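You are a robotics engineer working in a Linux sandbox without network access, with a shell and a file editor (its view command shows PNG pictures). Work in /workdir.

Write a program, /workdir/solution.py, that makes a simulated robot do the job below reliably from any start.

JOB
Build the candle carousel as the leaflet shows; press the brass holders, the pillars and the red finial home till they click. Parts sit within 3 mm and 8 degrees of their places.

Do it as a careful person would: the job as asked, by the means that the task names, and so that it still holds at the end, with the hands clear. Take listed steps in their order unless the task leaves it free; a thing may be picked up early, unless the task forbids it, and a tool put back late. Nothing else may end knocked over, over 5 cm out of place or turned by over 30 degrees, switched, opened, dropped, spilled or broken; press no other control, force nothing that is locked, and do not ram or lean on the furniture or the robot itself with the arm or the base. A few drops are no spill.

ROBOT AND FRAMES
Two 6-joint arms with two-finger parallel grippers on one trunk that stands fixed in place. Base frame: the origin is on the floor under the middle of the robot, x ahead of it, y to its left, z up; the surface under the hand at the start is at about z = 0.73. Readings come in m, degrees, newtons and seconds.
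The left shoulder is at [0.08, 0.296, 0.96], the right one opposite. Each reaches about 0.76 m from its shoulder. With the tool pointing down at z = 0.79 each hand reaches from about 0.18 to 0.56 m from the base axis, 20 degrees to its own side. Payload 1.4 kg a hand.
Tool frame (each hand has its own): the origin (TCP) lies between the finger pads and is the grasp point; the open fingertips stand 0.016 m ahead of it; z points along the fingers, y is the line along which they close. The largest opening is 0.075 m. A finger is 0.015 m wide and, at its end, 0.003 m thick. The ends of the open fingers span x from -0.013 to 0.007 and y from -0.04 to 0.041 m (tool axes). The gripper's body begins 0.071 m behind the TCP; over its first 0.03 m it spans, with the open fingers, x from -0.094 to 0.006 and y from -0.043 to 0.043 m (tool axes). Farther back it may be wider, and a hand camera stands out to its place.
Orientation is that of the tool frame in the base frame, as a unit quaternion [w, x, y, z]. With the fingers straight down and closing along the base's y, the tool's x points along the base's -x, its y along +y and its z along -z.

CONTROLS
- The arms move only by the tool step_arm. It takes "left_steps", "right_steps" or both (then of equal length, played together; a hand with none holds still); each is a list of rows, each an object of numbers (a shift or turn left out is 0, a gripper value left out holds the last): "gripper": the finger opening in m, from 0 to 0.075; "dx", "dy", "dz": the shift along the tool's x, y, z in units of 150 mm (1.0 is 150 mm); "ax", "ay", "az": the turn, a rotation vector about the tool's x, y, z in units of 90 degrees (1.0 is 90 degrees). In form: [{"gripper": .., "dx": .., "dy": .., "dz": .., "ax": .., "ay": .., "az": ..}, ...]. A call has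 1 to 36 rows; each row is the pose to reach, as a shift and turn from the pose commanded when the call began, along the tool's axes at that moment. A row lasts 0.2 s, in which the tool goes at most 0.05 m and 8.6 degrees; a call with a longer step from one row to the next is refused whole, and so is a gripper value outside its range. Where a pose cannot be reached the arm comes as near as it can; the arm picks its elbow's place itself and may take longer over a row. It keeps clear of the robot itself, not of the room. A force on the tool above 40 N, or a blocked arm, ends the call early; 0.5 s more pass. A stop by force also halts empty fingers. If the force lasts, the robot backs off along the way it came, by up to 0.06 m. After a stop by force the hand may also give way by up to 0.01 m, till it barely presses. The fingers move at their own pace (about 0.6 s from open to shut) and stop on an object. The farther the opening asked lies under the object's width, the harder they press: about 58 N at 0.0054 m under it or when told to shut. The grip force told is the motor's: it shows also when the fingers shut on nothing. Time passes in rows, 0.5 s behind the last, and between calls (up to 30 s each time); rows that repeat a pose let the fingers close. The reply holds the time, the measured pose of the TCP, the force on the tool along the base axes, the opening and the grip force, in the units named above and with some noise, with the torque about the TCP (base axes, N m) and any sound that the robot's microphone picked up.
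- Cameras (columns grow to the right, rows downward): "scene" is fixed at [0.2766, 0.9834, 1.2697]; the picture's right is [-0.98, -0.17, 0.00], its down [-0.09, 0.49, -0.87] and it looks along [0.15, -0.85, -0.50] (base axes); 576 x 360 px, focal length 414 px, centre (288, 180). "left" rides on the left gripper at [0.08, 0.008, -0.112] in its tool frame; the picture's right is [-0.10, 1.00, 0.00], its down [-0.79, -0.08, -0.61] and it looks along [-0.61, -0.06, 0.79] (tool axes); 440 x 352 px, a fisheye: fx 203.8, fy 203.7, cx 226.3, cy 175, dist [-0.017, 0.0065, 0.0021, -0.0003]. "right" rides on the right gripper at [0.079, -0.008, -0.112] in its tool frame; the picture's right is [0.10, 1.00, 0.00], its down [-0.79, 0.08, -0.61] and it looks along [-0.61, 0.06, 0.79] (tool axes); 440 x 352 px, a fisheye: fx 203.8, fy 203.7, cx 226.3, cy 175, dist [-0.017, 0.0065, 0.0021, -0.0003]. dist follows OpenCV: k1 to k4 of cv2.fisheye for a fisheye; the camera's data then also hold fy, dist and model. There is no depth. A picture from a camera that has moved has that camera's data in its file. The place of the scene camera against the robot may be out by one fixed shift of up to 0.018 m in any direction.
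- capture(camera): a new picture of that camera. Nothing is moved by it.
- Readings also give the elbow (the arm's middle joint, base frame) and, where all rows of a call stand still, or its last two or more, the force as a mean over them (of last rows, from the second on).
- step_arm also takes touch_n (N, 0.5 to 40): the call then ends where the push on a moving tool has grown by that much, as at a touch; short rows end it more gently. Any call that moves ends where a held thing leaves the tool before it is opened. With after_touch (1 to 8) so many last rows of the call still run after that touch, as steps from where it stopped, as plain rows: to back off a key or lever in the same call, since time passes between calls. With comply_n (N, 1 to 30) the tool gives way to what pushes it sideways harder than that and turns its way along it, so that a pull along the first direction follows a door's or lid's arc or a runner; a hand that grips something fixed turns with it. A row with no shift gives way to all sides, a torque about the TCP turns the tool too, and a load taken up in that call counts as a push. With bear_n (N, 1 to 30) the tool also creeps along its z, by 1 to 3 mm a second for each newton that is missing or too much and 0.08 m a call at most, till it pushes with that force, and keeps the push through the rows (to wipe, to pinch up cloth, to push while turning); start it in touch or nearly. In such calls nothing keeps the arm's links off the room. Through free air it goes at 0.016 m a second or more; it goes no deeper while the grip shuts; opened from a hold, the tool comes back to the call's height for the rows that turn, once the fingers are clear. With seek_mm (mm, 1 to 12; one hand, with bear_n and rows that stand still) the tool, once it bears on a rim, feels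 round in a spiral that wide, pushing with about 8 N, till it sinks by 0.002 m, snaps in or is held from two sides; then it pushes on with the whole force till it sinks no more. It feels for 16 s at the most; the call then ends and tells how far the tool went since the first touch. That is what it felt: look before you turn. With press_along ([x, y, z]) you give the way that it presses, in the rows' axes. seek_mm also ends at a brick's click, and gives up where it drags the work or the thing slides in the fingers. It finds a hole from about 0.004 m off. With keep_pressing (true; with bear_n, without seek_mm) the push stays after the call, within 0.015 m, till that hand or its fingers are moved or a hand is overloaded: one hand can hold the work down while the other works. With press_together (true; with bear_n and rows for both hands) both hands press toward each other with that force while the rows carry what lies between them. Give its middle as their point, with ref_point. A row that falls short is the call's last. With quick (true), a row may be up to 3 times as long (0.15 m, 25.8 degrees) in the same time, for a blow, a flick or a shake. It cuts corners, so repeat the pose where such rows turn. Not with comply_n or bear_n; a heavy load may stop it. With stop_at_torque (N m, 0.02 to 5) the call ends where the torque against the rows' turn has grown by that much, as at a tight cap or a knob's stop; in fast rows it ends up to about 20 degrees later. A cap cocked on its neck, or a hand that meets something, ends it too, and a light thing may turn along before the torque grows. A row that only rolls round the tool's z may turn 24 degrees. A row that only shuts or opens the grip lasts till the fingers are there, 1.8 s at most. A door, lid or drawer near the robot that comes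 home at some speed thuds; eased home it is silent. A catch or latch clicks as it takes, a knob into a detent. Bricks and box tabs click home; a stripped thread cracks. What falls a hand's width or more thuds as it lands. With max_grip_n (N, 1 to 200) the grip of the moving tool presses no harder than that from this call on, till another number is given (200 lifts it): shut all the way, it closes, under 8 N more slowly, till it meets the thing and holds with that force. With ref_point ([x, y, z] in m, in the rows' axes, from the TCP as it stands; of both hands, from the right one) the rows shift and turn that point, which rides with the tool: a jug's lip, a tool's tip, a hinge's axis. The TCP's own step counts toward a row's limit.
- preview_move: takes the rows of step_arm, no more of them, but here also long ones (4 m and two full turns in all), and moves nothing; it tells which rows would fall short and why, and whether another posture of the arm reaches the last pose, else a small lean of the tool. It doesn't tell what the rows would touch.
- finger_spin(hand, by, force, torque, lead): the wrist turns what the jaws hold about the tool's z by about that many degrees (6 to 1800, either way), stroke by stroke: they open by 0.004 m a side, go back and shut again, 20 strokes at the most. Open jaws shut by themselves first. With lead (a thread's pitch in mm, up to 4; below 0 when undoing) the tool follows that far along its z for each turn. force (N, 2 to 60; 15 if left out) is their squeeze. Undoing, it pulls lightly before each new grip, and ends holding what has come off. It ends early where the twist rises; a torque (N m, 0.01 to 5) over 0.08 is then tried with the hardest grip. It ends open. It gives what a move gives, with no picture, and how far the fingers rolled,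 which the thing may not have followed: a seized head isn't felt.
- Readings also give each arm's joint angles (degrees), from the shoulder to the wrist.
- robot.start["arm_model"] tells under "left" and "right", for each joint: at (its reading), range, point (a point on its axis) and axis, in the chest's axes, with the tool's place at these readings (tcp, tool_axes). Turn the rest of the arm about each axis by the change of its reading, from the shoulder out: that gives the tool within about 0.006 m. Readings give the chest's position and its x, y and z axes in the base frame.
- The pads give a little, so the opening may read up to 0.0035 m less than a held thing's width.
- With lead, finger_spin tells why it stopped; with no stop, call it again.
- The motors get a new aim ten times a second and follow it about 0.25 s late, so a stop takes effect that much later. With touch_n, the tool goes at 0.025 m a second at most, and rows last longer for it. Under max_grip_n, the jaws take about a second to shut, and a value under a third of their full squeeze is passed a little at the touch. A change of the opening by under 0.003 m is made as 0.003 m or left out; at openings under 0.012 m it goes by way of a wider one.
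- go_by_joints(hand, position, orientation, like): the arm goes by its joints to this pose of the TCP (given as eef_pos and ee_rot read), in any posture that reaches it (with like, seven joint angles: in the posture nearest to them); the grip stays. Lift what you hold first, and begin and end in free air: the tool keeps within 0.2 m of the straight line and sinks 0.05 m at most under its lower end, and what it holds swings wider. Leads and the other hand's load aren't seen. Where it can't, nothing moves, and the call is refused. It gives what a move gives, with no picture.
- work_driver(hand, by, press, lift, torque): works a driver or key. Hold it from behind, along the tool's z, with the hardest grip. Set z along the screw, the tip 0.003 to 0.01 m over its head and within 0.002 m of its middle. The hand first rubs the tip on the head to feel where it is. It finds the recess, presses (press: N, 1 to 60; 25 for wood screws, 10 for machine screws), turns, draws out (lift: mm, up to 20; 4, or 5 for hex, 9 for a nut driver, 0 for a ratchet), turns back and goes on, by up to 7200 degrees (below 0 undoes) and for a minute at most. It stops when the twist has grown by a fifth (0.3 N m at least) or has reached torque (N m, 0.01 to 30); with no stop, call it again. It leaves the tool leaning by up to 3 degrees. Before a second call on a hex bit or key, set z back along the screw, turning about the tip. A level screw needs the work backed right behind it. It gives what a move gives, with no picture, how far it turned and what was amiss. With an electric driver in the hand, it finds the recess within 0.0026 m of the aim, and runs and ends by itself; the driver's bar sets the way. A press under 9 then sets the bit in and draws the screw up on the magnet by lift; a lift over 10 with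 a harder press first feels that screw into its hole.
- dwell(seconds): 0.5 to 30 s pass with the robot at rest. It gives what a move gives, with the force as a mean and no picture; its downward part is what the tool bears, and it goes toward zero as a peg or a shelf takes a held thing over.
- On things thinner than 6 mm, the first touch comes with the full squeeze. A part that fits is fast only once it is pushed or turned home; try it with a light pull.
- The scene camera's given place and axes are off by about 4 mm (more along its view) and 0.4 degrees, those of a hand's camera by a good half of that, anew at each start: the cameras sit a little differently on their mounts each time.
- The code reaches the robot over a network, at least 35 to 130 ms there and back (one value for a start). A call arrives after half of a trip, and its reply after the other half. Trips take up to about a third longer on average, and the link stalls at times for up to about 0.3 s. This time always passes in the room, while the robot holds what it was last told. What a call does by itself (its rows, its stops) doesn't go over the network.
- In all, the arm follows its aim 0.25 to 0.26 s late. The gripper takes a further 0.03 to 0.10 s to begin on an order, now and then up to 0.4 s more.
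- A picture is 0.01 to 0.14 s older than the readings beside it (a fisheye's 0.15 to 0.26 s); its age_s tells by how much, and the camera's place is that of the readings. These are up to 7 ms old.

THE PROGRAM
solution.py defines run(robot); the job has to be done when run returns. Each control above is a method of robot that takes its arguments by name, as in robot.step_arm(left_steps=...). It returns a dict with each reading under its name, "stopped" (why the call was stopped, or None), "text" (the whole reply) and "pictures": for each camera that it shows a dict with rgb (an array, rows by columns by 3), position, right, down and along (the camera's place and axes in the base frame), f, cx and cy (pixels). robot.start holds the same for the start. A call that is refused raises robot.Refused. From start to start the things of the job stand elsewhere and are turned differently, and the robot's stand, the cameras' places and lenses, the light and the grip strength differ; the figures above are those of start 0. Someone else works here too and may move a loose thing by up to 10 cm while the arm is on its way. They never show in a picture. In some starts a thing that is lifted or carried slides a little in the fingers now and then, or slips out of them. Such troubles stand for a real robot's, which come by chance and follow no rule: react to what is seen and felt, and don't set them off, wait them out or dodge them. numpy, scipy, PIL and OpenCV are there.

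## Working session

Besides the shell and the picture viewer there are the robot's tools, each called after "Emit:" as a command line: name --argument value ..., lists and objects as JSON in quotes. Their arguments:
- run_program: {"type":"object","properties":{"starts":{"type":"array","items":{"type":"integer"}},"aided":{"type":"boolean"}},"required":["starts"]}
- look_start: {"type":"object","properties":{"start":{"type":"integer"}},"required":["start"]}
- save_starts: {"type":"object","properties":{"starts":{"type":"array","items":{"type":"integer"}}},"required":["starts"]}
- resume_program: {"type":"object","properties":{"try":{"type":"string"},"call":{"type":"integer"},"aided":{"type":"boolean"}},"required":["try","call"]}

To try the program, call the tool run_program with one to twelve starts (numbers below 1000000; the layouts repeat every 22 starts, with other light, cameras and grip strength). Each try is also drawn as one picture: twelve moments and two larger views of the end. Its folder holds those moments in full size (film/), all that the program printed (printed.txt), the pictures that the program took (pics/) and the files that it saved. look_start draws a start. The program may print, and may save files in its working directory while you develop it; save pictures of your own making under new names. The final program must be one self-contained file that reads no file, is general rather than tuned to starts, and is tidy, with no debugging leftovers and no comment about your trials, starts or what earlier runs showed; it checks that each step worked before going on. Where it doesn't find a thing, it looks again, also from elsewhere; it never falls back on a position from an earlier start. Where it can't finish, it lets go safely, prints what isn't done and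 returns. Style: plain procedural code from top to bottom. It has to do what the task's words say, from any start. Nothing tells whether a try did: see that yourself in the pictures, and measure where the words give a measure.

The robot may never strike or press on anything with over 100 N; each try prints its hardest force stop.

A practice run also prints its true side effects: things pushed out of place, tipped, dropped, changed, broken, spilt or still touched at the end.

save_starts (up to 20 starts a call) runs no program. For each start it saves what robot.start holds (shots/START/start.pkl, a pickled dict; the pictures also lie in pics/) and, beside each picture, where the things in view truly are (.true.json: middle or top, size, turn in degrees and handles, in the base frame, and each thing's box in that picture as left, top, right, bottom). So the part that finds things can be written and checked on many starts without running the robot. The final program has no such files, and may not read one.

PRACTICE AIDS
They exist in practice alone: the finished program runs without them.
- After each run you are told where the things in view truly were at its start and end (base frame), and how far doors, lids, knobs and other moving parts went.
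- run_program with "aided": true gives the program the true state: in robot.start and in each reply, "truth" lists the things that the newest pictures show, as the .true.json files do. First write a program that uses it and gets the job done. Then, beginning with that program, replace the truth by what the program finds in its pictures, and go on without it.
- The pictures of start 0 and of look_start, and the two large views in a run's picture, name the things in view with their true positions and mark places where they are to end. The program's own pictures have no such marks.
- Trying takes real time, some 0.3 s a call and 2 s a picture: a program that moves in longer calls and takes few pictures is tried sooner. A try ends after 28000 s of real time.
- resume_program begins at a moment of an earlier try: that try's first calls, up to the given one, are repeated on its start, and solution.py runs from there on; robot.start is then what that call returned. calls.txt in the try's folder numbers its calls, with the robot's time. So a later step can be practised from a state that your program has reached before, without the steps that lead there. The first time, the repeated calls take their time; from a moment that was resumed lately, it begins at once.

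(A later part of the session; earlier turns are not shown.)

```bash
cd /workdir && cat src/72_seek* src/80_plan*
```

```text
# ---------------------------------------------------------------- finding loose parts

# how a part may lie: degrees between its axis and the vertical
RESTS = {'holder': (0, 42, 105, 180), 'fir': (0, 90, 101), 'finial': (0, 90, 114), 'candle': (0, 90), 'pillar': (0, 90),
         'turntable': (0, 29, 42, 108), 'fan': (0,), 'crossbar': (0,), 'base': (0,)}
SHADES = np.array([[.5, -.5, 0], [.5, .5, .35], [0, 0, 1]])


def shown(kind):
    return [body for body in SHAPES[kind] if body['role'] in VISIBLE]


def middle(name):
    return apply(where(name), apply(SHAPES[WORLD[name]['kind']][0]['T'], SHAPES[WORLD[name]['kind']][0]['middle']))


def resting(kind, R):
    """How high a part's origin lies above the ground when it is turned by R."""
    if kind == 'crossbar':
        return np.abs(R[..., 2, :]) @ SHAPES[kind][0]['size'] / 2 - R[..., 2, :] @ SHAPES[kind][0]['middle']
    r, z = np.vstack([body['profile'] for body in shown(kind) if 'profile' in body]).T
    return (r * norm(R[..., :2, 2])[..., None] - z * R[..., 2, 2, None]).max(-1)


def grounds(X):
    """The heights of table, mat, base and turntable, each with the mask of the points X that may rest on it."""
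    x, y, _ = apply(inv(where('kit')), X).T
    off_mat = np.maximum(np.abs(x + .02) - .17, np.abs(y) - .4)
    off_base = norm(X[:, :2] - where('base')[:2, 3]) - .108
    on_table = (x > -.245) & (x < .19) & (y < .455) & (y > -.58)
    return [(TABLE, on_table & (off_mat > -.003)), (MAT, (off_mat < .015) & (off_base > 0)), (MAT + .02, off_base < .005),
            (MAT + .04, (off_base < -.058) & seated('turntable'))]


def evidence(view, without):
    """For each material, from -1 to 1: how much more each pixel looks like it than like the known scene; and that scene's depth."""
    y, x = np.mgrid[:224:2, :view['mask'].shape[1]:2]
    scene, names = bodies(VISIBLE, without) + [b for b in bodies(('solid',)) if b['colour'] == 'room'], list(MATERIALS)
    depth, index = cast(scene, view['T'][:3, 3], rays(view, np.column_stack([x.ravel(), y.ravel()]) + .5))
    label = np.array([-1 if b['role'] == 'solid' else names.index(b['colour']) for b in scene] + [names.index('room')])[index]
    depth, label = [a.reshape(x.shape).repeat(2, 0).repeat(2, 1) for a in (depth, label)]
    colours, usable = view['colours'][:224], (view['mask'][:224] > 0) & (label >= 0)
    mat = usable & (label == 0)
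    shades = (colours - np.median(colours[mat] if mat.any() else colours.reshape(-1, 3), 0)) @ SHADES.T
    like = [(1 + (((shades - SHADES @ m[:3]) / m[3:]) ** 2).sum(2) / 5) ** -4 / np.prod(m[3:]) for m in MATERIALS.values()]
    for name, weight in (('white', 8000), ('rack', 1500)):
        like[names.index(name)] += weight * (view['image'][:224].min(2) > 230)
    known = sum((cv2.dilate(np.float32(label == i), np.ones((3, 3))) + .05) * p for i, p in enumerate(like)) + 1
    return {name: np.float32((1.05 * p - known) / (.95 * p + known) * usable) for name, p in zip(names, like)}, depth


def sightings(kind, views, proofs, count):
    """The likeliest places of the middles of parts of this kind, by the colour of their main body."""
    body, step = shown(kind)[-1 if kind == 'fan' else 0], .004
    x, y = np.meshgrid(np.arange(-.27, .2, step), np.arange(-.58, .48, step), indexing='ij')
    X = apply(where('kit'), np.column_stack([x.ravel(), y.ravel(), 0 * x.ravel()]))
    width = .06 if kind == 'fan' else .5 * norm(body['size'][::2]) if kind == 'crossbar' else .7 * body['profile'][:, 0].max()
    options = []
    for height in (0, .013, .03):
        total, seen = 0, .7
        for view, (proof, _) in zip(views, proofs):
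            uv = project(view, (X + UP * height).reshape(x.shape + (3,)))
            total += lookup(np.pad(np.maximum(proof[body['colour']], 0), ((0, 1), (0, 0))), uv)
            seen += lookup(view['mask'], uv)
        options.append(cv2.GaussianBlur(np.float32(total / seen), (0, 0), .7 * width / step).ravel())
    score, found = np.max(options, 0) - 2 * ~np.any([ok for _, ok in grounds(X)], 0), []
    while len(found) < count and score.max() > .03:
        i = score.argmax()
        found.append(X[i] + UP * (0, .013, .03)[np.argmax(options, 0)[i]])
        score[norm(X - X[i]) < width + .018] = -2
    return found


def match(kind, views, proofs, point, radius):
    """Lays each way in which the part may rest near a point over the views; returns scores and poses, best first."""
    parts, turns = shown(kind), {'fan': range(0, 36, 6), 'crossbar': range(0, 180, 6)}.get(kind, range(0, 360, 15))
    R = np.array([spin(2, np.radians(a)) @ spin(1, np.radians(t)) for t in RESTS[kind] for a in (turns if t % 180 or kind in ('fan', 'crossbar') else [0])])
    centre = SHAPES[kind][0]['middle']
    reach = max(norm(apply(b['T'], b['middle']) - centre) + b['reach'] for b in parts[:3])
    x, y = np.meshgrid(*[np.linspace(-radius, radius, 21)] * 2)
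    X = point * [1, 1, 0] + np.column_stack([x.ravel(), y.ravel(), 0 * x.ravel()])
    X = np.vstack([X[ok] + UP * z for z, ok in grounds(X)])
    if not len(X):
        return []
    T = pose(UP * resting(kind, R[:, :3, :3])[:, None] - apply(R, centre[None])[:, 0] * [1, 1, 0]) @ R
    heights, total, area = apply(T, centre[None])[:, 0], np.zeros((len(T), len(X))), np.zeros(len(T))
    for view, (proof, depth) in zip(views, proofs):
        eye, at = view['T'][:3, 3], project(view, point)
        scale = 1.1 * view['f'][0] / norm(point - eye)
        if not lookup(cv2.dilate(view['mask'], np.ones((9, 9))), at[None]):
            continue
        pixel = max(reach * scale / 24, .7)
        inner, outer = [np.arange(-n, n + 1) * pixel for n in (int(reach * scale / pixel) + 2, int((reach + 1.5 * radius + .03) * scale / pixel) + 4)]
        D, uv = rays(view, at + np.dstack(np.meshgrid(inner, inner)).reshape(-1, 2)), at + np.dstack(np.meshgrid(outer, outer))
        open_ = lookup(np.float32(depth > norm(point - eye) - .015), uv) * (np.abs(uv - view['centre']) < [220, 175]).all(2) * (uv[..., 1] < 223)
        patches = {b['colour']: np.float32(lookup(proof[b['colour']], uv) * open_) for b in parts}
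        for i in range(len(T)):
            _, index = cast([dict(b, T=pose(point - heights[i]) @ T[i] @ b['T']) for b in parts], eye, D)
            label = np.array([b['colour'] for b in parts] + [''])[index].reshape(len(inner), -1)
            scores = sum(cv2.matchTemplate(patch, np.float32(label == colour), cv2.TM_CCORR) for colour, patch in patches.items())
            total[i] += lookup(scores, (project(view, X + heights[i]) - at) / pixel + (len(scores) - 1) / 2)[:] * pixel ** 2
            area[i] += (index >= 0).sum() * pixel ** 2 * (lookup(view['mask'], uv) * open_)[len(scores) // 2:, len(scores) // 2:][:len(inner), :len(inner)][label != ''].mean()
    best = total.argmax(1)
    return sorted([(total[i, j] / (np.median(area) + 30), pose(X[j]) @ T[i]) for i, j in enumerate(best)], key=lambda item: -item[0])


def cover(name, views, proofs):
    """How well the colours within the thing's outline agree with it: the sum over its pixels in plain sight, and their number."""
    parts, total, area = [b for b in bodies(VISIBLE) if b['names'][0] == name], 0, 0
    for view, (proof, depth) in zip(views, proofs):
        size = int(1.2 * view['f'][0] * max(norm(apply(b['T'], b['middle']) - middle(name)) + b['reach'] for b in parts) / norm(middle(name) - view['T'][:3, 3]))
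        offsets = np.arange(-size, size + 1, 1 + size // 40)
        uv = (project(view, middle(name)).round() + np.dstack(np.meshgrid(offsets, offsets)).reshape(-1, 2)).astype(int)
        uv = uv[(uv >= 0).all(1) & (uv < depth.shape[::-1]).all(1)]
        t, index = cast(parts, view['T'][:3, 3], rays(view, uv))
        seen = (t < depth[uv[:, 1], uv[:, 0]]) & (view['mask'][uv[:, 1], uv[:, 0]] > 0)
        total += sum(proof[b['colour']][uv[:, 1], uv[:, 0]][seen & (index == i)].sum() for i, b in enumerate(parts)) * (1 + size // 40) ** 2
        area += seen.sum() * (1 + size // 40) ** 2
    return total, area


def face_holes(views, tip=None):
    """Turns the turntable to where its empty holes are darkest and its firs greenest. The tip of a sunken peg also marks a hole."""
    T, turns = where('turntable'), np.radians(np.arange(0, 360, 2))
    X = apply(T @ spin(2, turns), np.array([[*FIR_HOLES[0], 34]]) / 1000)
    around, stem = X + np.vstack([np.zeros(3), .0057 * ring(1, 1)[0] @ T[:3, :3].T]), X + np.outer([.013, .027, .039], T[:3, 2])
    dark, green = np.zeros(len(X)) if tip is None else np.exp(-(norm((X - tip)[:, 0, :2]) / .004) ** 2), np.zeros(len(X))
    for view in views:
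        proof, depth = evidence(view, ('turntable',))
        uv, front = project(view, around), np.float32(depth > norm(X - view['T'][:3, 3]).min() - .004) * view['mask'][:224]
        light, white = lookup(view['colours'], uv)[..., 2], lookup(proof['green'], uv).max(1) < 0
        dark += np.clip(np.sort(light[:, 1:], 1)[:, 1] - light[:, 0], 0, .5) * lookup(front, uv[:, 0]) * white
        green += lookup(proof['green'] * front, project(view, stem)).mean(1)
    dark, green = [sum(np.roll(a, i) for i in range(-n, n + 1)) / (2 * n + 1) for a, n in ((dark, 1), (green, 7))]
    firs = [apply(thing['T'], np.zeros(3)) for thing in WORLD.values() if thing['parent'] == 'turntable' and thing['kind'] == 'fir']
    score = sum(np.roll(.6 * green if any(norm(1000 * fir[:2] - hole) < 10 for fir in firs) else dark, -60 * i) for i, hole in enumerate(FIR_HOLES))
    put('turntable', T @ spin(2, turns[np.argmax(score - .15 * np.minimum(turns, 2 * np.pi - turns))]))


def examine(name, views, guesses, doubt=None):
    """Measures a part from each of some guesses at its pose and keeps the best, with its lead over the best that lies otherwise.
    Tells whether edges and colours agree with that."""
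    thing, proofs, results = WORLD[name], [evidence(view, (name,)) for view in views], []
    for T in guesses:
        put(name, T)
        shift = (3, 3, 4 if thing['kind'] == 'turntable' and len(views) > 1 else 1)
        free = {name: spread(shift, (.8, .8, 4) if abs(T[2, 2]) > .99 else (2.5, 2.5, 7)) if doubt is None else doubt}
        share = fit(free, views, wide=True)
        if thing['kind'] == 'turntable':
            face_holes(views)
            share = fit(free, views)
        results.append((share - .1 * (T[2, 2] < -.9) + .03 * (doubt is not None and not results),) + cover(name, views, proofs) + (where(name),))
    scale = np.median([area for _, _, area, _ in results]) + 30
    scores = [share + .5 * total / scale for share, total, _, _ in results]
    share, total, area, T = results[np.argmax(scores)]
    put(name, T)
    thing['lead'] = max(scores) - max([score for score, result in zip(scores, results) if angle(result[3][:3, 2], T[:3, 2]) > 25], default=0)
    say('   examine', name, len(views), 'lead %.2f' % thing['lead'], ' '.join('t%.0f:%.2f+%.2f' % (angle(r[3][:3, 2], UP), r[0], r[1] / scale) for _, r in sorted(zip(scores, results), key=lambda x: -x[0])[:4]))  #D
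    return min(share, total / (area + 30)) > .15 and share + total / (area + 30) > .6


def distinct(matches, count):
    """The best matches for each way of resting, up to `count` of each that differ clearly in their heading."""
    kept = []
    for score, T in matches:
        alike = [other for other in kept if abs(other[2, 2] - T[2, 2]) < .01]
        if len(alike) < count and score > matches[0][0] - .3 and all(angle(T[:3, 2], other[:3, 2]) > 30 for other in alike):
            kept.append(T)
    return kept


def nearest(views, point, count):
    """The indices of the nearest views that show a point."""
    showing = [i for i, view in enumerate(views) if lookup(view['mask'], project(view, point[None]))[0]]
    return sorted(showing, key=lambda i: norm(views[i]['T'][:3, 3] - point))[:count]


def leash(kind):
    """How far from a sighting a part's middle may lie."""
    return .035 if kind in ('fan', 'turntable', 'crossbar', 'pillar', 'base') else .018


def spot(names, views):
    """Enters those of the missing parts that the views show."""
    for kind in dict.fromkeys(name.split()[0] for name in names):
        missing, proofs, found = [name for name in names if name.split()[0] == kind], [evidence(view, ()) for view in views], []
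        for point in sightings(kind, views, proofs, len(missing) + 3):
            near = nearest(views, point, 3)
            found.append((match(kind, [views[i] for i in near], [proofs[i] for i in near], point, leash(kind)), [views[i] for i in near]))
        for matches, near in sorted([item for item in found if item[0] and item[0][0][0] > .1], key=lambda item: -item[0][0][0]):
            point = apply(matches[0][1], SHAPES[kind][0]['middle'])
            if missing and all(norm(middle(other) - point) > .02 for other in WORLD if WORLD[other]['kind'] == kind):
                add(missing[0], matches[0][1])
                if examine(missing[0], near, distinct(matches, 2)):
                    WORLD[missing.pop(0)]['views'] = near
                else:
                    del WORLD[missing[0]]


def still_there(name, view):
    """Checks and refines a part's pose with a close view, and with the earlier ones if it has not moved."""
    thing, before, point = WORLD[name], where(name), middle(name)
    views, guesses = [view], [before]
    if not thing['parent']:
        proofs = [evidence(view, (name,))]
        matches, (total, area) = match(thing['kind'], views, proofs, point, .018), cover(name, views, proofs)
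        matches = matches if matches and matches[0][0] > .2 else []
        stayed = total > .4 * (area + 30) or matches and norm(apply(matches[0][1], SHAPES[thing['kind']][0]['middle']) - point) < .014
        if not stayed and not matches:
            return False
        views += [old for old in thing['views'] if stayed and norm(old['T'][:3, 3] - view['T'][:3, 3]) > .04][:3]
        if thing['kind'] in ('pillar', 'candle') and abs(before[2, 2]) < .5:
            guesses.append(pose(point) @ spin(2, np.pi) @ pose(-point) @ before)
        guesses = guesses * (len(views) > 1 or not matches) + distinct(matches, 3)
    if examine(name, views, guesses):
        thing['views'] = views
        return True
    put(name, before)
    return False


def hidden(name, view):
    """Whether most of a part is out of a view's sight."""
    X, eye = apply(where(name), load_balls(WORLD[name]['kind'])[:, :3]), view['T'][:3, 3]
    in_sight = (cast(bodies(VISIBLE, [name]), eye, unit(X - eye))[0] > norm(X - eye)) * lookup(view['mask'], project(view, X))
    return WORLD[name]['kind'] != 'fan' and in_sight.mean() < .5


def look_closer(robot, name):
    """Checks a loose part with a close view from a new side."""
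    point, views = middle(name), WORLD[name]['views']
    hand = min(SIDE, key=lambda h: norm(point - SHOULDER[h]))
    make_room(robot, hand)
    watch(robot, hand, point[None], point - (views[0]['T'] if views else where(hand))[:3, 3])
    view = look(robot, hand, bare=True)
    return still_there(name, view) or hidden(name, view)


PARTS = ['fan', 'turntable', 'crossbar'] + [f'{kind} {i}' for kind, n in (('pillar', 2), ('fir', 3), ('holder', 4), ('candle', 4)) for i in range(n)] + ['finial']
SURVEY = [('left', -120, 120), ('left', -90, 340), ('right', -120, -110), ('right', -60, -370)]


def survey(robot, views=(), near=None):
    """Looks over the table until every part is known; if given, first around the point `near`. Tells whether all are."""
    views = list(views)
    for attempt in range(3):
        places = [(hand, in_kit(x + 40 * attempt, y + 50 * (0, 1, -1)[attempt])[:3, 3]) for hand, x, y in SURVEY]
        if near is not None and not attempt:
            hand = min(SIDE, key=lambda h: norm(near - SHOULDER[h]))
            places = [(hand, near + [0, y, 0]) for y in (-.06, .06)]
        for hand, point in places:
            make_room(robot, hand)
            views.append(look_down(robot, hand, point, 25 * (0, 1, -1)[attempt]))
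        spot([name for name in PARTS if name not in WORLD], views)
        if all(name in WORLD for name in PARTS):
            return True
    return False


# ---------------------------------------------------------------- choosing how to hold a part

PAD = np.array([-.002, 0, .008])
# in mm: the width between the pads, the opening to come and go with, the places along the part to hold it by, and how deep it sits in its seat
GRIPS = {'holder': (21.4, 40, (21, 24), 9), 'pillar': (17.6, 32, (62, 82, 117), 11), 'turntable': (7, 32, (100, 130), 23.5),
         'fir': (26, 39, (20, 24), 7), 'candle': (14, 28, (38, 48), 16), 'crossbar': (25, 36, (-68, -26, 0, 18, 26, 68), 58),
         'fan': (30, 44, (27, 30), 40), 'finial': (19.6, 33, (9, 12, 15), 9)}
# the rests on which a part may be laid down for a new grip
LAYS = {'holder': (42, 105), 'fir': (90,), 'finial': (0, 90), 'candle': (90,), 'pillar': (90,), 'turntable': (29,), 'fan': (0,), 'crossbar': (0,)}
REGRIP = 1.6  # the cost of laying a part down for a better grip
TUMBLE = 12  # the cost of laying it down anyhow, to see how it comes to rest


def likes(kind):
    """The turns about its axis that leave a part alike."""
    return spin(2, np.radians(range(0, 360, {'turntable': 120, 'crossbar': 180}.get(kind, 10))))


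@functools.cache
def holds(kind):
    """The ways to hold a part, as tool poses in its frame."""
    width, _, places, _ = GRIPS[kind]
    if kind == 'crossbar':
        return np.array([pose((0, y / 1000, .005)) @ spin(1, np.radians(across)) @ pointing(np.zeros(3), 90, along) @ pose(-PAD - UP * less)
                         for y in places for along in range(-32, 49, 8) for across in (0, 12, -12, 18, -18, 22, -22, 25, -25, 28, -28, 31, -31)
                         for less in (.002, .004, .0065)[:2 if across else 3]])
    yaws, shallow, palm = (range(0, 120, 12), (0,), .015) if kind == 'turntable' else ((0,), (0, .003), .004)
    limit = 175 if kind in ('finial', 'fir') else 119
    G = np.array([pointing(UP * s / 1000, yaw, tilt) @ pose(-PAD - UP * less) for s in places for tilt in range(-limit, limit + 1, 7) for yaw in yaws for less in shallow])
    balls = hand_balls(width / 1000)
    X = apply(G, balls[:, :3]).reshape(-1, 3)
    gap = np.min([distance(body, X) for body in SHAPES[kind] if 'profile' in body], 0).reshape(len(G), -1) - balls[:, 3]
    by_flange = [pointing(UP * .0107, 0, tilt) @ pose(-PAD) for tilt in range(-175, 180, 10) if kind == 'holder' and abs(tilt) > 50]
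    return np.array([*G[(gap > np.where(balls[:, 2] < -.07, palm, -.0007)).all(1)], *by_flange])


def awkward(kind, G):
    """How ill the holds G suit the seating of a part. The crossbar may tip over between pads that do not lie flat on its sides."""
    lean, roll = np.degrees(np.arctan2(-G[:, 2, 0], -G[:, 2, 2])), np.abs(G[:, 2, 1])
    pad = apply(G, PAD[None])[:, 0]
    loose = 80 * np.abs(pad[:, 2] - .005) + (pad[:, 1] / .08) ** 2 + 2.5 * (roll > .1) + 4 * (roll > .45) if kind == 'crossbar' else 80 * norm(pad[:, :2])
    return (lean / np.where(lean > 0, 50, 32)) ** 2 + (roll / .45) ** 2 + (norm(pad) / .14) ** 2 + loose


def backed(T, distance):
    return T @ pose((0, 0, -distance))


def opening_for(name):
    return GRIPS[WORLD[name]['kind']][1] / 1000 - .0015 * min(WORLD[name]['boldness'], 3)


def strain(hand, name, T, rise):
    """How tight it is for the open hand to reach the tool poses T along its fingers, and to rise from them; infinite where it cannot."""
    shape, T, boldness = T.shape[:-2], T.reshape(-1, 4, 4), WORLD[name]['boldness']
    give = min(boldness, 3)
    cost, live = np.full(len(T), np.inf), np.nonzero(T[:, 2, 2] < -.2)[0]
    live = live[leeway(inverse(hand, T[live])) + give > 2]
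    T = T[live]
    Q = inverse(hand, np.array([T, backed(T, .02), backed(T, .05), pose(UP * rise / 2) @ T, pose(UP * rise) @ T]))
    slack, gap = leeway(Q).min(0) + give, np.full(len(live), .015)
    scene, balls = obstacles(hand, [name], False), hand_balls(opening_for(name))
    for q in Q:
        good = (slack > 2) & (gap > .0005)
        gap[good] = np.minimum(gap[good], room(hand, q[good], balls, scene, .007 - .002 * give, .015) + .0008 * min(boldness, 6))
    good = (slack > 2) & (gap > .0005)
    stretch = np.maximum(62 - np.degrees(Q[0, good, 2]), 0) / 25
    cost[live[good]] = (.003 / (gap[good] + .001)) ** 2 + (4 / slack[good]) ** 2 + stretch ** 2
    return cost.reshape(shape)


def seating(hand, name, G, seats):
    """For each hold: the cost of the best way to seat the part, and the part's pose then."""
    kind = WORLD[name]['kind']
    goals = (np.array(seats)[:, None] @ likes(kind)).reshape(-1, 4, 4)
    cost = 2 * strain(hand, name, goals @ G[:, None], GRIPS[kind][3] / 1000 + .014) + .4 * angle(goals[:, :3, 2], goals[0, :3, 2])
    return cost.min(1) + awkward(kind, G), goals[cost.argmin(1)]


def free_rests(name, G=None, n=3000):
    """Poses in which the part could lie on the mat, clear of all else; given a hold, those in which that hold points down."""
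    kind, headings = WORLD[name]['kind'], RNG.uniform(-180, 180, n)
    if G is None:
        R, lift = spin(2, np.radians(headings)) @ spin(1, np.radians(RNG.choice(LAYS[kind], n))), 0
    else:
        R, lift = pointing(np.zeros(3), headings / 3, RNG.uniform(0, 35, n)) @ pose(R=G[:3, :3].T), RNG.uniform(0, .012, n)
    T = where('kit') @ pose(np.column_stack([RNG.uniform(-.16, .05, n), RNG.uniform(-.36, .36, n), resting(kind, R[:, :3, :3]) + lift])) @ R
    balls = load_balls(kind)
    X = apply(T, balls[:, :3]).reshape(-1, 3)
    gap = np.min([distance(b, X) for b in bodies(('seen', 'solid'), [name]) if b['colour'] != 'mat'], 0).reshape(n, -1) - balls[:, 3]
    on_mat = (np.abs(apply(inv(where('kit')), X)[:, :2] + [.02, 0]) < [.16, .39]).all(1).reshape(n, -1)
    gap = np.minimum(gap.min(1), .018) * on_mat.all(1)
    order = np.argsort(-gap, kind='stable')[:max(45000 // len(holds(kind)), 40)]
    return T[order[gap[order] > .008]]


def laying(hand, name, G, rests):
    """The cost of the hand at each rest with each hold, and the part's pose then. The crossbar may be set on its edge, to fall flat."""
    kind = WORLD[name]['kind']
    goals = rests[:, None] @ spin(2, np.radians([0, 120, 240] if kind == 'turntable' else [0, 180]))
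    if kind == 'crossbar':
        goals = np.hstack([goals @ pose(UP * .012 * abs(np.sin(a))) @ spin(1, a) for a in np.radians([0, 14, -14, 28, -28])])
    cost = strain(hand, name, goals @ G[:, None, None], .03) + .02 * angle(goals[..., :3, 2], goals[:, :1, :3, 2]) * (kind == 'crossbar')
    return cost.min(2), goals[np.arange(len(rests)), cost.argmin(2)]


def detours(name, seats):
    """Rests for the part, each with the cost of seating it from there."""
    rests, G = free_rests(name), holds(WORLD[name]['kind'])
    G = G[np.abs(G[:, 2, 1]) < .1]
    direct, at_rest = [np.concatenate([costs(hand, name, G, goals)[0] for hand in SIDE]) for costs, goals in ((seating, seats), (laying, rests))]
    onward = direct
    for _ in range(2):
        values = (at_rest + onward[:, None]).min(0) + REGRIP
        onward = np.minimum(direct, (at_rest + values).min(1))
    return rests[np.isfinite(values)], values[np.isfinite(values)]


def choose(hand, name, G, seats, detour):
    """For each hold: the cost of the rest of the work, the pose to bring the part to, and whether that is its seat."""
    cost, goals = seating(hand, name, G, seats)
    if detour is None or not len(detour[0]):
        return cost, goals, np.full(len(G), True)
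    lay, poses = laying(hand, name, G, detour[0])
    best, ways = (lay + detour[1]).argmin(1), np.arange(len(G))
    via = lay[ways, best] + detour[1][best]
    return np.minimum(cost, via), np.where((cost <= via)[:, None, None], goals, poses[ways, best]), cost <= via


def plan(name, seats, detour=None):
    """The best way to take a loose part: its cost, the hand and the tool's pose."""
    kind, options = WORLD[name]['kind'], [(np.inf, None, None)]
    for hand in SIDE:
        T = where(name) @ likes(kind) @ holds(kind)[:, None]
        take = strain(hand, name, T, .04)
        for tried in TRIED.get(name, ()):
            take += 1.5 * np.exp(-(angle(T[..., :3, 1] * np.sign(T[..., :3, 1] @ tried[:3, 1])[..., None], tried[:3, 1]) + angle(T[..., :3, 2], tried[:3, 2])) / 25)
        ways = np.nonzero(np.isfinite(take.min(1)))[0]
        if len(ways):
            cost = take[ways].min(1) + np.minimum(choose(hand, name, holds(kind)[ways], seats, detour)[0], TUMBLE)
            way = ways[cost.argmin()]
            options.append((cost.min(), hand, T[way, take[way].argmin()]))
    return min(options, key=lambda option: option[0])
```

```bash
cd /workdir && cat src/85_handle*
```

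```text
# ---------------------------------------------------------------- taking a part and laying it down

def holding(hand, name):
    width = GRIPS[WORLD[name]['kind']][0] / 1000
    return max(width - .005, .002) < ARM[hand]['opening'] < width + .011


def raised(T, height):
    return pose(UP * height) @ T


def in_grip(hand, name, shift, rotation):
    """The covariance of a held part's pose: it slides along the pads, and turns most easily about the line between them."""
    T, arm = where(hand), np.eye(6)
    arm[:3, 3:] = np.cross(np.eye(3), where(name)[:3, 3] - apply(T, PAD)).T
    A = arm @ block_diag(T[:3, :3], T[:3, :3])
    return A @ spread((shift, .7, shift), (rotation, 2 * rotation, rotation)) @ A.T


def standoff(hand, name, T):
    """The pose from which the open hand goes straight to the tool pose T."""
    options = np.array([backed(T, distance) for distance in (.045, .055, .07, .085, .1)])
    Q = inverse(hand, options)
    gap = room(hand, Q, hand_balls(opening_for(name)), obstacles(hand, other_arm=False))
    return options[np.argmax(np.minimum(gap, .012) - (leeway(Q) < 1) - 1e-4 * np.arange(len(Q)))]


def let_go(robot, hand, name, parent):
    """Opens the fingers and draws them back; the part now rides on its new parent."""
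    grip(robot, hand, opening_for(name))
    add(name, where(name), parent)
    glide(robot, hand, standoff(hand, name, where(hand)), .014)


def lose(robot, name):
    """Forgets where a part was, and looks for it."""
    near = middle(name)
    say('LOST', name, rel(name))  #D
    del WORLD[name]
    for hand in SIDE:
        if where(hand)[2, 3] < MAT + .12 and room(hand, ARM[hand]['true'][None], own_balls(hand), obstacles(hand))[0] < .02:
            glide(robot, hand, backed(where(hand), .04), .014)
    return survey(robot, near=near)


def widest(hand, name, T):
    """The widest opening with which the hand can safely come to the tool pose T."""
    Q, scene = inverse(hand, np.array([backed(T, distance) for distance in (0, .02, .045)])), obstacles(hand, [name], False)
    openings = opening_for(name) + np.array([.024, .016, .008, 0])
    gap = np.array([room(hand, Q, hand_balls(opening), scene).min() for opening in openings])
    return openings[np.argmax(gap >= min(gap[-1] - .0005, .01))]


def square_up(name, T):
    """Turns the frame of a round part about its axis until the tool pose T closes along its y."""
    if WORLD[name]['kind'] not in ('crossbar', 'turntable', 'fan'):
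        x, y, _ = T[:3, 1] @ where(name)[:3, :3]
        put(name, where(name) @ spin(2, np.arctan2(y, x) - np.pi / 2))


def approach(robot, name, seats, detour):
    """Brings an open hand before a part and has a close look; returns the hand and its pose for the grip, or None."""
    thing, side_looks = WORLD[name], 0
    for _ in range(6):
        cost, hand, T = plan(name, seats, detour)
        say('  plan', name, rel(name), 'cost %.1f' % cost, hand, '' if hand is None else lean_of(inv(where(name)) @ T))  #D
        if hand is None:
            break
        square_up(name, T)
        hold, before = inv(where(name)) @ T, where(name)
        make_room(robot, hand)
        if not go(robot, hand, standoff(hand, name, T), widest(hand, name, T)):
            TRIED.setdefault(name, []).append(T)
            continue
        view = look(robot, hand, bare=True)
        found = still_there(name, view) or hidden(name, view) or thing['seat']
        if found and thing['lead'] < .15 and not side_looks:
            side_looks, found, hand = 1, look_closer(robot, name), None
        if not found:
            TRIED.setdefault(name, []).append(T)
            lose(robot, name)
            break
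        if thing['kind'] in ('turntable', 'crossbar'):
            options = where(name) @ likes(thing['kind']) @ hold
        else:
            options = [pose(where(name)[:3, 3], aligned(before[:3, 2], where(name)[:3, 2]) @ before[:3, :3]) @ hold]
        kept = min(options, key=lambda option: norm(change(T, option)))
        if hand and norm(change(T, kept) * [1, 1, 1, .08, .08, .08]) < .018:
            if strain(hand, name, kept, .04) + min(choose(hand, name, hold[None], seats, detour)[0][0], TUMBLE) < cost + 1:
                return hand, kept
    return None, None


def regard(hand, name, views):
    """Measures a held part anew, from several guesses at how it has slid or turned between the pads. Returns the share of its edges found."""
    kind, pad = WORLD[name]['kind'], where(hand) @ pose(PAD)
    if kind == 'crossbar' and ARM[hand]['opening'] < .024:
        across = where(name)[:3, 0] @ pad[:3, :3]
        if abs(across[1]) < .99:
            put(name, pad @ pose(R=aligned(across, np.eye(3)[1] * across[1])) @ inv(pad) @ where(name))
    down = unit(pad[:3, 1] * pad[2, 1] - UP)
    examine(name, views, pose(np.outer((0, -.01, -.005, .005, .01, .015, .02), down)) @ where(name), in_grip(hand, name, 2, 2.5))
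    before, small = where(name), kind in ('holder', 'fir', 'finial')
    if fit({name: in_grip(hand, name, 1, 1)}, views) < .45 and (small or len(views) > 1):
        turns = np.radians(range(0, 360, 20) if small else (0, -15, 15, -30, 30))
        examine(name, views, pad @ spin(1, turns) @ inv(pad) @ before, in_grip(hand, name, 4, 4))
        if WORLD[name]['lead'] < .04 and angle(before[:3, 2], where(name)[:3, 2]) > 25:
            put(name, before)
    return fit({name: in_grip(hand, name, 1, 1)}, views)


def take(robot, name, seats, detour):
    """Grips a part, and lifts it unless it is already in its seat; returns the hand that has it, or None."""
    thing = WORLD[name]
    hand, T = approach(robot, name, seats, detour)
    if hand is None:
        return None
    TRIED.setdefault(name, []).append(T)
    hold = inv(where(name)) @ T
    if norm(change(where(hand), standoff(hand, name, T)) * [1, 1, 1, .08, .08, .08]) > .006:
        glide(robot, hand, standoff(hand, name, T), .014)
    glide(robot, hand, backed(T, .002))
    view = look(robot, hand)
    start = where(name)  #D
    share = fit({name: spread((1.5, 1.5, .7), 1.5)}, [view] + thing['views'][:1])
    total, area = cover(name, [view], [evidence(view, (name,))])
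    say('  at', name, 'share %.2f cover %.2f' % (share, total / (area + 30)), mm(change(start, where(name))).round(1), 'miss', (apply(inv(T), apply(where(hand), PAD)) - PAD) * 1000)  #D
    if area > 60 and total < 0 and share < .3:
        lose(robot, name)
        return None
    settle(robot, hand, PAD, apply(where(name) @ hold, PAD), np.full(3, .0016), 3)
    opening = min(ARM[hand]['opening'], WIDE)
    grip(robot, hand, 0)
    if not holding(hand, name):
        say('  MISSED', name, ARM[hand]['opening'])  #D
        grip(robot, hand, opening)
        lose(robot, name)
        return None
    G = inv(where(hand)) @ where(name)
    G[1, 3] -= apply(G, apply(hold, PAD))[1]
    add(name, where(hand) @ G, hand)
    thing['views'] = []
    if not thing['seat']:
        del TRIED[name]
        thing['boldness'] = 0
        glide(robot, hand, raised(where(hand), .04))
    view = look(robot, hand, touched=bool(thing['seat']))
    if holding(hand, name):
        thing['share'] = regard(hand, name, [view])
    say('  held', name, 'opening %.1f share %.2f' % (ARM[hand]['opening'] * 1000, thing['share']), 'moved', mm(change(G, thing['T'])).round(1), lean_of(inv(thing['T'])))  #D
    rekeep(1)  #D
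    return hand


def lay_down(robot, hand, name, goal):
    """Puts the part down at a rest on the mat."""
    if not go(robot, hand, raised(goal @ inv(WORLD[name]['T']), .025)):
        return False
    view = look(robot, hand)
    if not holding(hand, name):
        return False
    regard(hand, name, [view])
    glide(robot, hand, raised(goal @ inv(WORLD[name]['T']), .002), .005)
    low = goal[2, 3] + resting(WORLD[name]['kind'], where(name)[:3, :3]) - resting(WORLD[name]['kind'], goal[:3, :3])
    settle(robot, hand, WORLD[name]['T'][:3, 3], np.r_[where(name)[:2, 3], low + .0005], np.array([.01, .01, .001]), 2)
    let_go(robot, hand, name, None)
    say('  laid', name, rel(name))  #D
    if not still_there(name, look(robot, hand)):
        lose(robot, name)
    return True


# ---------------------------------------------------------------- seating a part

SNAPS = ('holder', 'pillar', 'finial')
FLEX = np.array([900, 600, 900, 300, 300, 300])


def seat_pose(seat):
    parent, place = seat
    return where(parent) @ pose(np.array(place) / 1000)


def offset(name, seat):
    return apply(inv(seat_pose(seat)), where(name)[:3, 3])


def follow_turntable(views, turning=True, tip=None):
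    """The seated turntable turns at a breath, and leans in its bearing until the crossbar holds it."""
    lean = .3 if seated('crossbar') else 2.5
    fit({'turntable': spread((.3, .3, .1), (lean, lean, .1))}, views, wide=True)
    if turning:
        face_holes(views, tip)
        fit({'turntable': spread((.3, .3, .1), (lean / 3, lean / 3, 4))}, views)


def follow_base(views):
    """Searches more widely for a base that is not where it was."""
    before, share = where('base'), fit({'base': spread((.5, .5, .01), (.01, .01, .3))}, views)
    if share < .3:
        found = [fit({'base': spread((reach, reach, .01), (.01, .01, 5))}, views, wide=True) for reach in (25, 15, 5)][-1]
        say('   BASE share %.2f -> %.2f' % (share, found), mm(change(before, where('base'))).round(1))  #D
        if found < share + .2:
            put('base', before)


def measure(robot, hand, name, seat, touched=False):
    """Measures the held part and its seat with both cameras. A part that shows worse than before may have slid in the fingers."""
    thing, views = WORLD[name], [look(robot, h, touched=touched) for h in (hand, OTHER[hand])]
    if touched:
        follow_base(views)
    free = {name: in_grip(hand, name, 1.5, 2.5), 'base': spread((1, 1, .01), (.01, .01, 1.5))}
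    if seat[0] == 'turntable' or thing['kind'] == 'crossbar':
        follow_turntable(views, thing['kind'] == 'fir', where(name)[:3, 3] if offset(name, seat)[2] < .005 else None)
        free['turntable'] = spread((.3, .3, .1), (.5, .5, 3))
    free.update({view['hand']: view['cov'] + spread(1.5, .3) for view in views})
    share = fit(free, views, wide=touched)
    if share < max(.35, thing['share'] - .15) and holding(hand, name):
        regard(hand, name, views)
        share = fit(free, views)
    thing['share'] = share
    rekeep(2)  #D
    say('   measure %.2f' % share, 'off', (offset(name, seat) * 1000).round(1), 'tilt', D((inv(seat_pose(seat)) @ where(name))[:2, 2]).round(1), 'F', ARM[hand]['force'].round(0), 'TT', D(where('turntable')[:2, 2]).round(1) if 'turntable' in free else '', 'yaw %.1f open %.1f' % (D(change(squared(name, seat, 0), where(name))[5]), ARM[hand]['opening'] * 1000) if thing['kind'] == 'crossbar' else '')  #D


def squared(name, seat, height):
    """The part's pose when it is set square above its seat."""
    T, R = seat_pose(seat), where(name)[:3, :3]
    if WORLD[name]['kind'] == 'crossbar':
        R = (where('base') @ spin(1, WORLD[name]['roll']) @ spin(2, np.pi * (R[:, 1] @ where('base')[:3, 1] < 0)))[:3, :3]
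    else:
        R = aligned(R[:, 2], T[:3, 2]) @ R
    return pose(apply(T, UP * height), R)


def rims(kind, seat):
    """The rims that a part meets on its way down: for each, the seat to aim at, the rim's height above it, and the part's points that meet it."""
    entry, tip, spindle = GRIPS[kind][3] / 1000, np.zeros((1, 3)), ('turntable', (0, 0, 135 - SPINDLE))
    if kind == 'crossbar':
        return [(spindle, entry, tip), (spindle, .0185, tip), (seat, .014, np.array([(x, y, 0) for x, y in PILLAR_HOLES]) / 1000)]
    return [(seat, entry, tip)]


def above(name, rim):
    place, entry, feet = rim
    return apply(inv(seat_pose(place)) @ where(name), feet)[:, 2].max() - entry


def rims_passed(name, seat):
    kind = WORLD[name]['kind']
    stages, depth = rims(kind, seat), {'fir': .0035, 'crossbar': .003}.get(kind, .0022)
    inside = norm(offset(name, stages[0][0])[:2]) < (.005 if kind in ('fir', 'holder', 'pillar', 'finial') else .009)
    return inside * np.cumprod([above(name, rim) < -depth for rim in stages]).sum()


def aim(robot, hand, name, rim, aside):
    """Sets the part just above a rim, such that a turn of the shoulder alone lands it there."""
    place, entry, feet = rim
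    arc = jacobian(hand, ARM[hand]['true'], where(name)[:3, 3])[:3, 1]
    for _ in range(2):
        targets = apply(squared(name, place, entry), feet) + aside + arc * np.clip(above(name, rim), .001, .005) / arc[2]
        settle(robot, hand, apply(WORLD[name]['T'], feet), targets, np.array([.0004, .0004, .002]) + .0003 * (len(feet) - 1), 3)
    say('   aimed', ((apply(where(name), feet) - arc * above(name, rim) / arc[2] - apply(squared(name, place, entry), feet)) * 1000)[:, :2].round(1).ravel(), 'from %.1f' % (above(name, rim) * 1000))  #D


def loading(hand, q, point):
    """By how much the motors' aims must lead for each newton with which a point of the tool is to press straight down."""
    return -jacobian(hand, q, point)[2] * (1 / STIFFNESS + 1 / FLEX)


def push(robot, hand, name, drop, depth, forces, count, vigour=.2):
    """Lands the part from the height `drop`, then pushes it down by `depth` with a growing force while the wrist wobbles."""
    arm, lag = ARM[hand], friction(hand, ARM[hand]['true'])
    J, load = jacobian(hand, arm['true'], where(name)[:3, 3])[:3], loading(hand, arm['true'], where(name)[:3, 3])
    start, land = arm['q'] + arm['sag'] + JOINT[1] * lag, -JOINT[1] * max(drop, 0) / J[2, 1]
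    Q = [start + land * f for f in (0, .25, .5, .75, 1, 1, 1) if drop > 0]
    if depth > .008:
        sink = inverse(hand, raised(where(hand), -depth)) - arm['true']
        start = start + (1 - JOINT[1]) * lag * np.clip(sink / np.radians(1), -1, 1)
    else:
        ease_of = np.diag([.01, 1, .05, 1, 1, .05])
        sink = ease_of @ J.T @ np.linalg.solve(J @ ease_of @ J.T + 1e-4 * np.eye(3), -UP * depth)
    for i, (f, force) in enumerate(zip(np.linspace(0, 1, count), np.linspace(*forces, count))):
        growth = min(1.5 * f, 1) if drop > 0 else 1
        swing = (lag + growth * (.6 * lag + vigour * min(force, 10) * norm(J.T) / STIFFNESS)) * (i < count - 1)
        twisting = (WORLD[name]['kind'] == 'crossbar') * np.cos(i * 2.1)
        Q.append(start + land + sink * f + force * load + swing * [0, 0, 0, np.cos(i * np.pi / 2), np.sin(i * np.pi / 2), twisting])
    done = command(robot, hand, np.array(Q))
    say('   pushed %.0f N' % forces[1], 'reads', (offset_now(name) * 1000).round(1), 'F', arm['force'].round(0))  #D
    relax(robot, hand)
    return done


def relax(robot, hand):
    """Takes the load off the arm where it is."""
    arm = ARM[hand]
    command(robot, hand, np.linspace(arm['aim'], arm['q'] + arm['sag'] - .5 * JOINT[1] * friction(hand, arm['true']), 4)[1:])


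def enter(robot, hand, name, seat):
    """Works the part past each rim on its way; tells whether it did. It is never lifted back over a rim."""
    kind, landed = WORLD[name]['kind'], False
    stages, tries = rims(kind, seat), [0, 0, 0]
    while holding(hand, name) and (stage := rims_passed(name, seat)) < len(stages) and tries[stage] < 6:
        rim, tries[stage] = stages[stage], tries[stage] + 1
        place, entry, _ = rim
        vigour = min(.05 + .15 * tries[stage], .7) if kind in ('holder', 'pillar') else .2
        astray = not stage and norm(offset(name, place)[:2]) > .004
        if landed and kind != 'crossbar' and not astray and above(name, rim) < (-.001 if kind == 'fir' else -.0003):
            landed = False
            push(robot, hand, name, 0, .003, (3, 8), 12, (vigour + .2) / 2)
        else:
            if astray and above(name, rim) < .001:
                glide(robot, hand, raised(where(hand), .004 - above(name, rim)))
            glide(robot, hand, squared(name, place, entry + (.001 if stage == 2 else .006)) @ inv(WORLD[name]['T']))
            measure(robot, hand, name, seat)
            if rims_passed(name, seat) != stage or not holding(hand, name):
                continue
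            landed, forces = True, ((0, 1.5), (1, 3), (1, 3))[stage] if kind == 'crossbar' else (1, 4)
            aim(robot, hand, name, rim, RNG.standard_normal(3) * [.0007, .0007, 0] * (tries[stage] > 2))
            push(robot, hand, name, above(name, rim) + .0015, .002, forces, 16, vigour)
            if above(name, rim) > .002:
                WORLD[name]['share'] = 1
        measure(robot, hand, name, seat, True)
    return holding(hand, name) and rims_passed(name, seat) == len(stages)


def lower(robot, hand, name, seat):
    """Lets an entered part down to its seat, as far as it goes with little force."""
    for attempt in range(1 if WORLD[name]['kind'] == 'crossbar' else 3):
        height = offset(name, seat)[2]
        if height < .0015 + .0005 * attempt or not holding(hand, name):
            return
        push(robot, hand, name, 0, height, (1, 3 + 2 * attempt), int(8 + 500 * height))
        measure(robot, hand, name, seat, True)


def clicked():
    return any('snap' in sound or 'click' in sound for sound in SOUNDS)


def press(robot, hand, name):
    """Presses harder and harder until the part clicks."""
    WORLD[name]['presses'] += 1
    for forces in ((2, 9), (6, 15), (10, 21), (14, 27), (18, 32))[:3 + WORLD[name]['presses']]:
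        if clicked() or not holding(hand, name) or not push(robot, hand, name, 0, .003, forces, 9):
            return


def surroundings(name, seat):
    """Points around the places where a part meets its seat."""
    around = np.array([(x, y, z) for x, y in ((.01, 0), (-.01, 0), (0, .01), (0, -.01)) for z in (.002, .012, .03)])
    stages = rims(WORLD[name]['kind'], seat)
    return apply(seat_pose(seat), np.vstack([around + foot + UP * entry for _, entry, feet in stages[::2] for foot in feet]))


def inspect(robot, hand, name, seat):
    """Measures a part that was let go: it is home, or where it was left. Returns the share of its edges found, and the views."""
    kind, left, results = WORLD[name]['kind'], WORLD[name]['T'], []
    views = [look(robot, h, touched=True) for h in (hand, OTHER[hand])]
    for home in (True, False)[:1 + (offset(name, seat)[2] > .002)]:
        put(name, squared(name, seat, 0) if home else where(seat[0]) @ left)
        if seat[0] == 'turntable' or kind == 'turntable':
            follow_turntable(views, kind in ('fir', 'turntable'))
        results.append((fit({name: spread((1, 1, 3), 2 if home else 3)}, views, wide=True), where(name)))
    share, T = max(results, key=lambda result: result[0])
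    put(name, T)
    rekeep(2)  #D
    say('  SEATED?', name, 'click', clicked(), 'share', *['%.2f' % r[0] for r in results], 'off', (offset(name, seat) * 1000).round(1), 'tilt', D((inv(seat_pose(seat)) @ where(name))[:2, 2]).round(1))  #D
    audit(views)  #D
    return share, views


def missing(name, views):
    """Whether the views plainly show something else where a part should be."""
    total, area = cover(name, views, [evidence(view, (name,)) for view in views])
    return area > 150 and total < -.55 * area


def check_standing(robot, views):
    """Looks again at any fir or candle that no longer shows in its seat, and searches for it if it has fallen."""
    for name in [name for name in WORLD if WORLD[name]['kind'] in ('fir', 'candle')]:
        if seated(name) and missing(name, views):
            point = middle(name)
            say('  where is', name)  #D
            hand = min(SIDE, key=lambda h: norm(point - SHOULDER[h]))
            make_room(robot, hand)
            watch(robot, hand, point[None], point - where('base')[:3, 3] + [0, 1e-6, 0])
            views = [look(robot, hand, bare=True), look_down(robot, hand, point)]
            if WORLD[name]['kind'] == 'fir':
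                follow_turntable(views)
            if missing(name, views):
                lose(robot, name)


def check(robot, hand, name, seat):
    """Finds out whether a part that was let go is home, only part of the way in, or gone."""
    thing, snaps = WORLD[name], WORLD[name]['kind'] in SNAPS
    threaded = thing['kind'] in ('crossbar', 'fan') and rims_passed(name, seat)
    share, views = inspect(robot, hand, name, seat)
    if not (snaps and clicked()) and (share < .4 or offset(name, seat)[2] > .0022 or snaps):
        X = surroundings(name, seat)
        watch(robot, OTHER[hand], X, X.mean(0) - (where(hand) @ ARM[hand]['mount'])[:3, 3])
        share, views = inspect(robot, hand, name, seat)
    home = offset(name, seat)[2] < (.001 if snaps else .0025) and (not snaps or thing['presses'] > 1)
    if snaps and clicked() or threaded or share > .28 and norm(offset(name, seat)[:2]) < .008:
        thing.update(seat=seat, seated=home or snaps and clicked(), lead=1)
        if snaps and thing['seated']:
            put(name, squared(name, seat, 0))
    else:
        lose(robot, name)
    check_standing(robot, views)


def leave(robot, hand, name, seat):
    """Lets go of a part in its seat."""
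    let_go(robot, hand, name, seat[0])
    WORLD[name]['roll'] = 0
    check(robot, hand, name, seat)


def insert(robot, hand, name, seat, goal):
    """Puts the held part into its seat, lets go and checks it. A part that does not get all the way in stays in the hand."""
    thing, other, kind = WORLD[name], OTHER[hand], WORLD[name]['kind']
    entry, T, X = GRIPS[kind][3] / 1000, goal @ inv(thing['T']), surroundings(name, seat)
    NOW['seat'] = seat  #D
    start = raised(T, entry + (.024 if leeway(inverse(hand, raised(T, entry + .024))) > 2 else .014))
    if not thing['seat'] and not go(robot, hand, start):
        return
    q = inverse(hand, T)
    ahead = [q, q + 7 * loading(hand, q, goal[:3, 3]), inverse(hand, backed(T, .05))]
    watch(robot, other, X, X.mean(0) - (where(hand) @ ARM[hand]['mount'])[:3, 3], ahead)
    if not holding(hand, name):
        return
    SOUNDS.clear()
    thing.update(share=1, roll=(inv(where('base')) @ goal)[0, 2])
    measure(robot, hand, name, seat, True)
    now = squared(name, seat, 0) @ inv(thing['T'])
    if not rims_passed(name, seat) and norm(change(T, now) * [1, 1, 1, .08, .08, .08]) > .008 and strain(hand, name, now, entry) > 3 + strain(hand, name, T, entry):
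        say('  hold changed', lean_of(inv(thing['T'])))  #D
        return
    if not enter(robot, hand, name, seat):
        thing['seat'] = seat if rims_passed(name, seat) else None
        if holding(hand, name) and not thing['seat']:
            glide(robot, hand, raised(where(hand), max(entry + .014 - offset(name, seat)[2], .005)))
        return
    if kind in SNAPS:
        park(robot, other)
        press(robot, hand, name)
    else:
        lower(robot, hand, name, seat)
    leave(robot, hand, name, seat)
```

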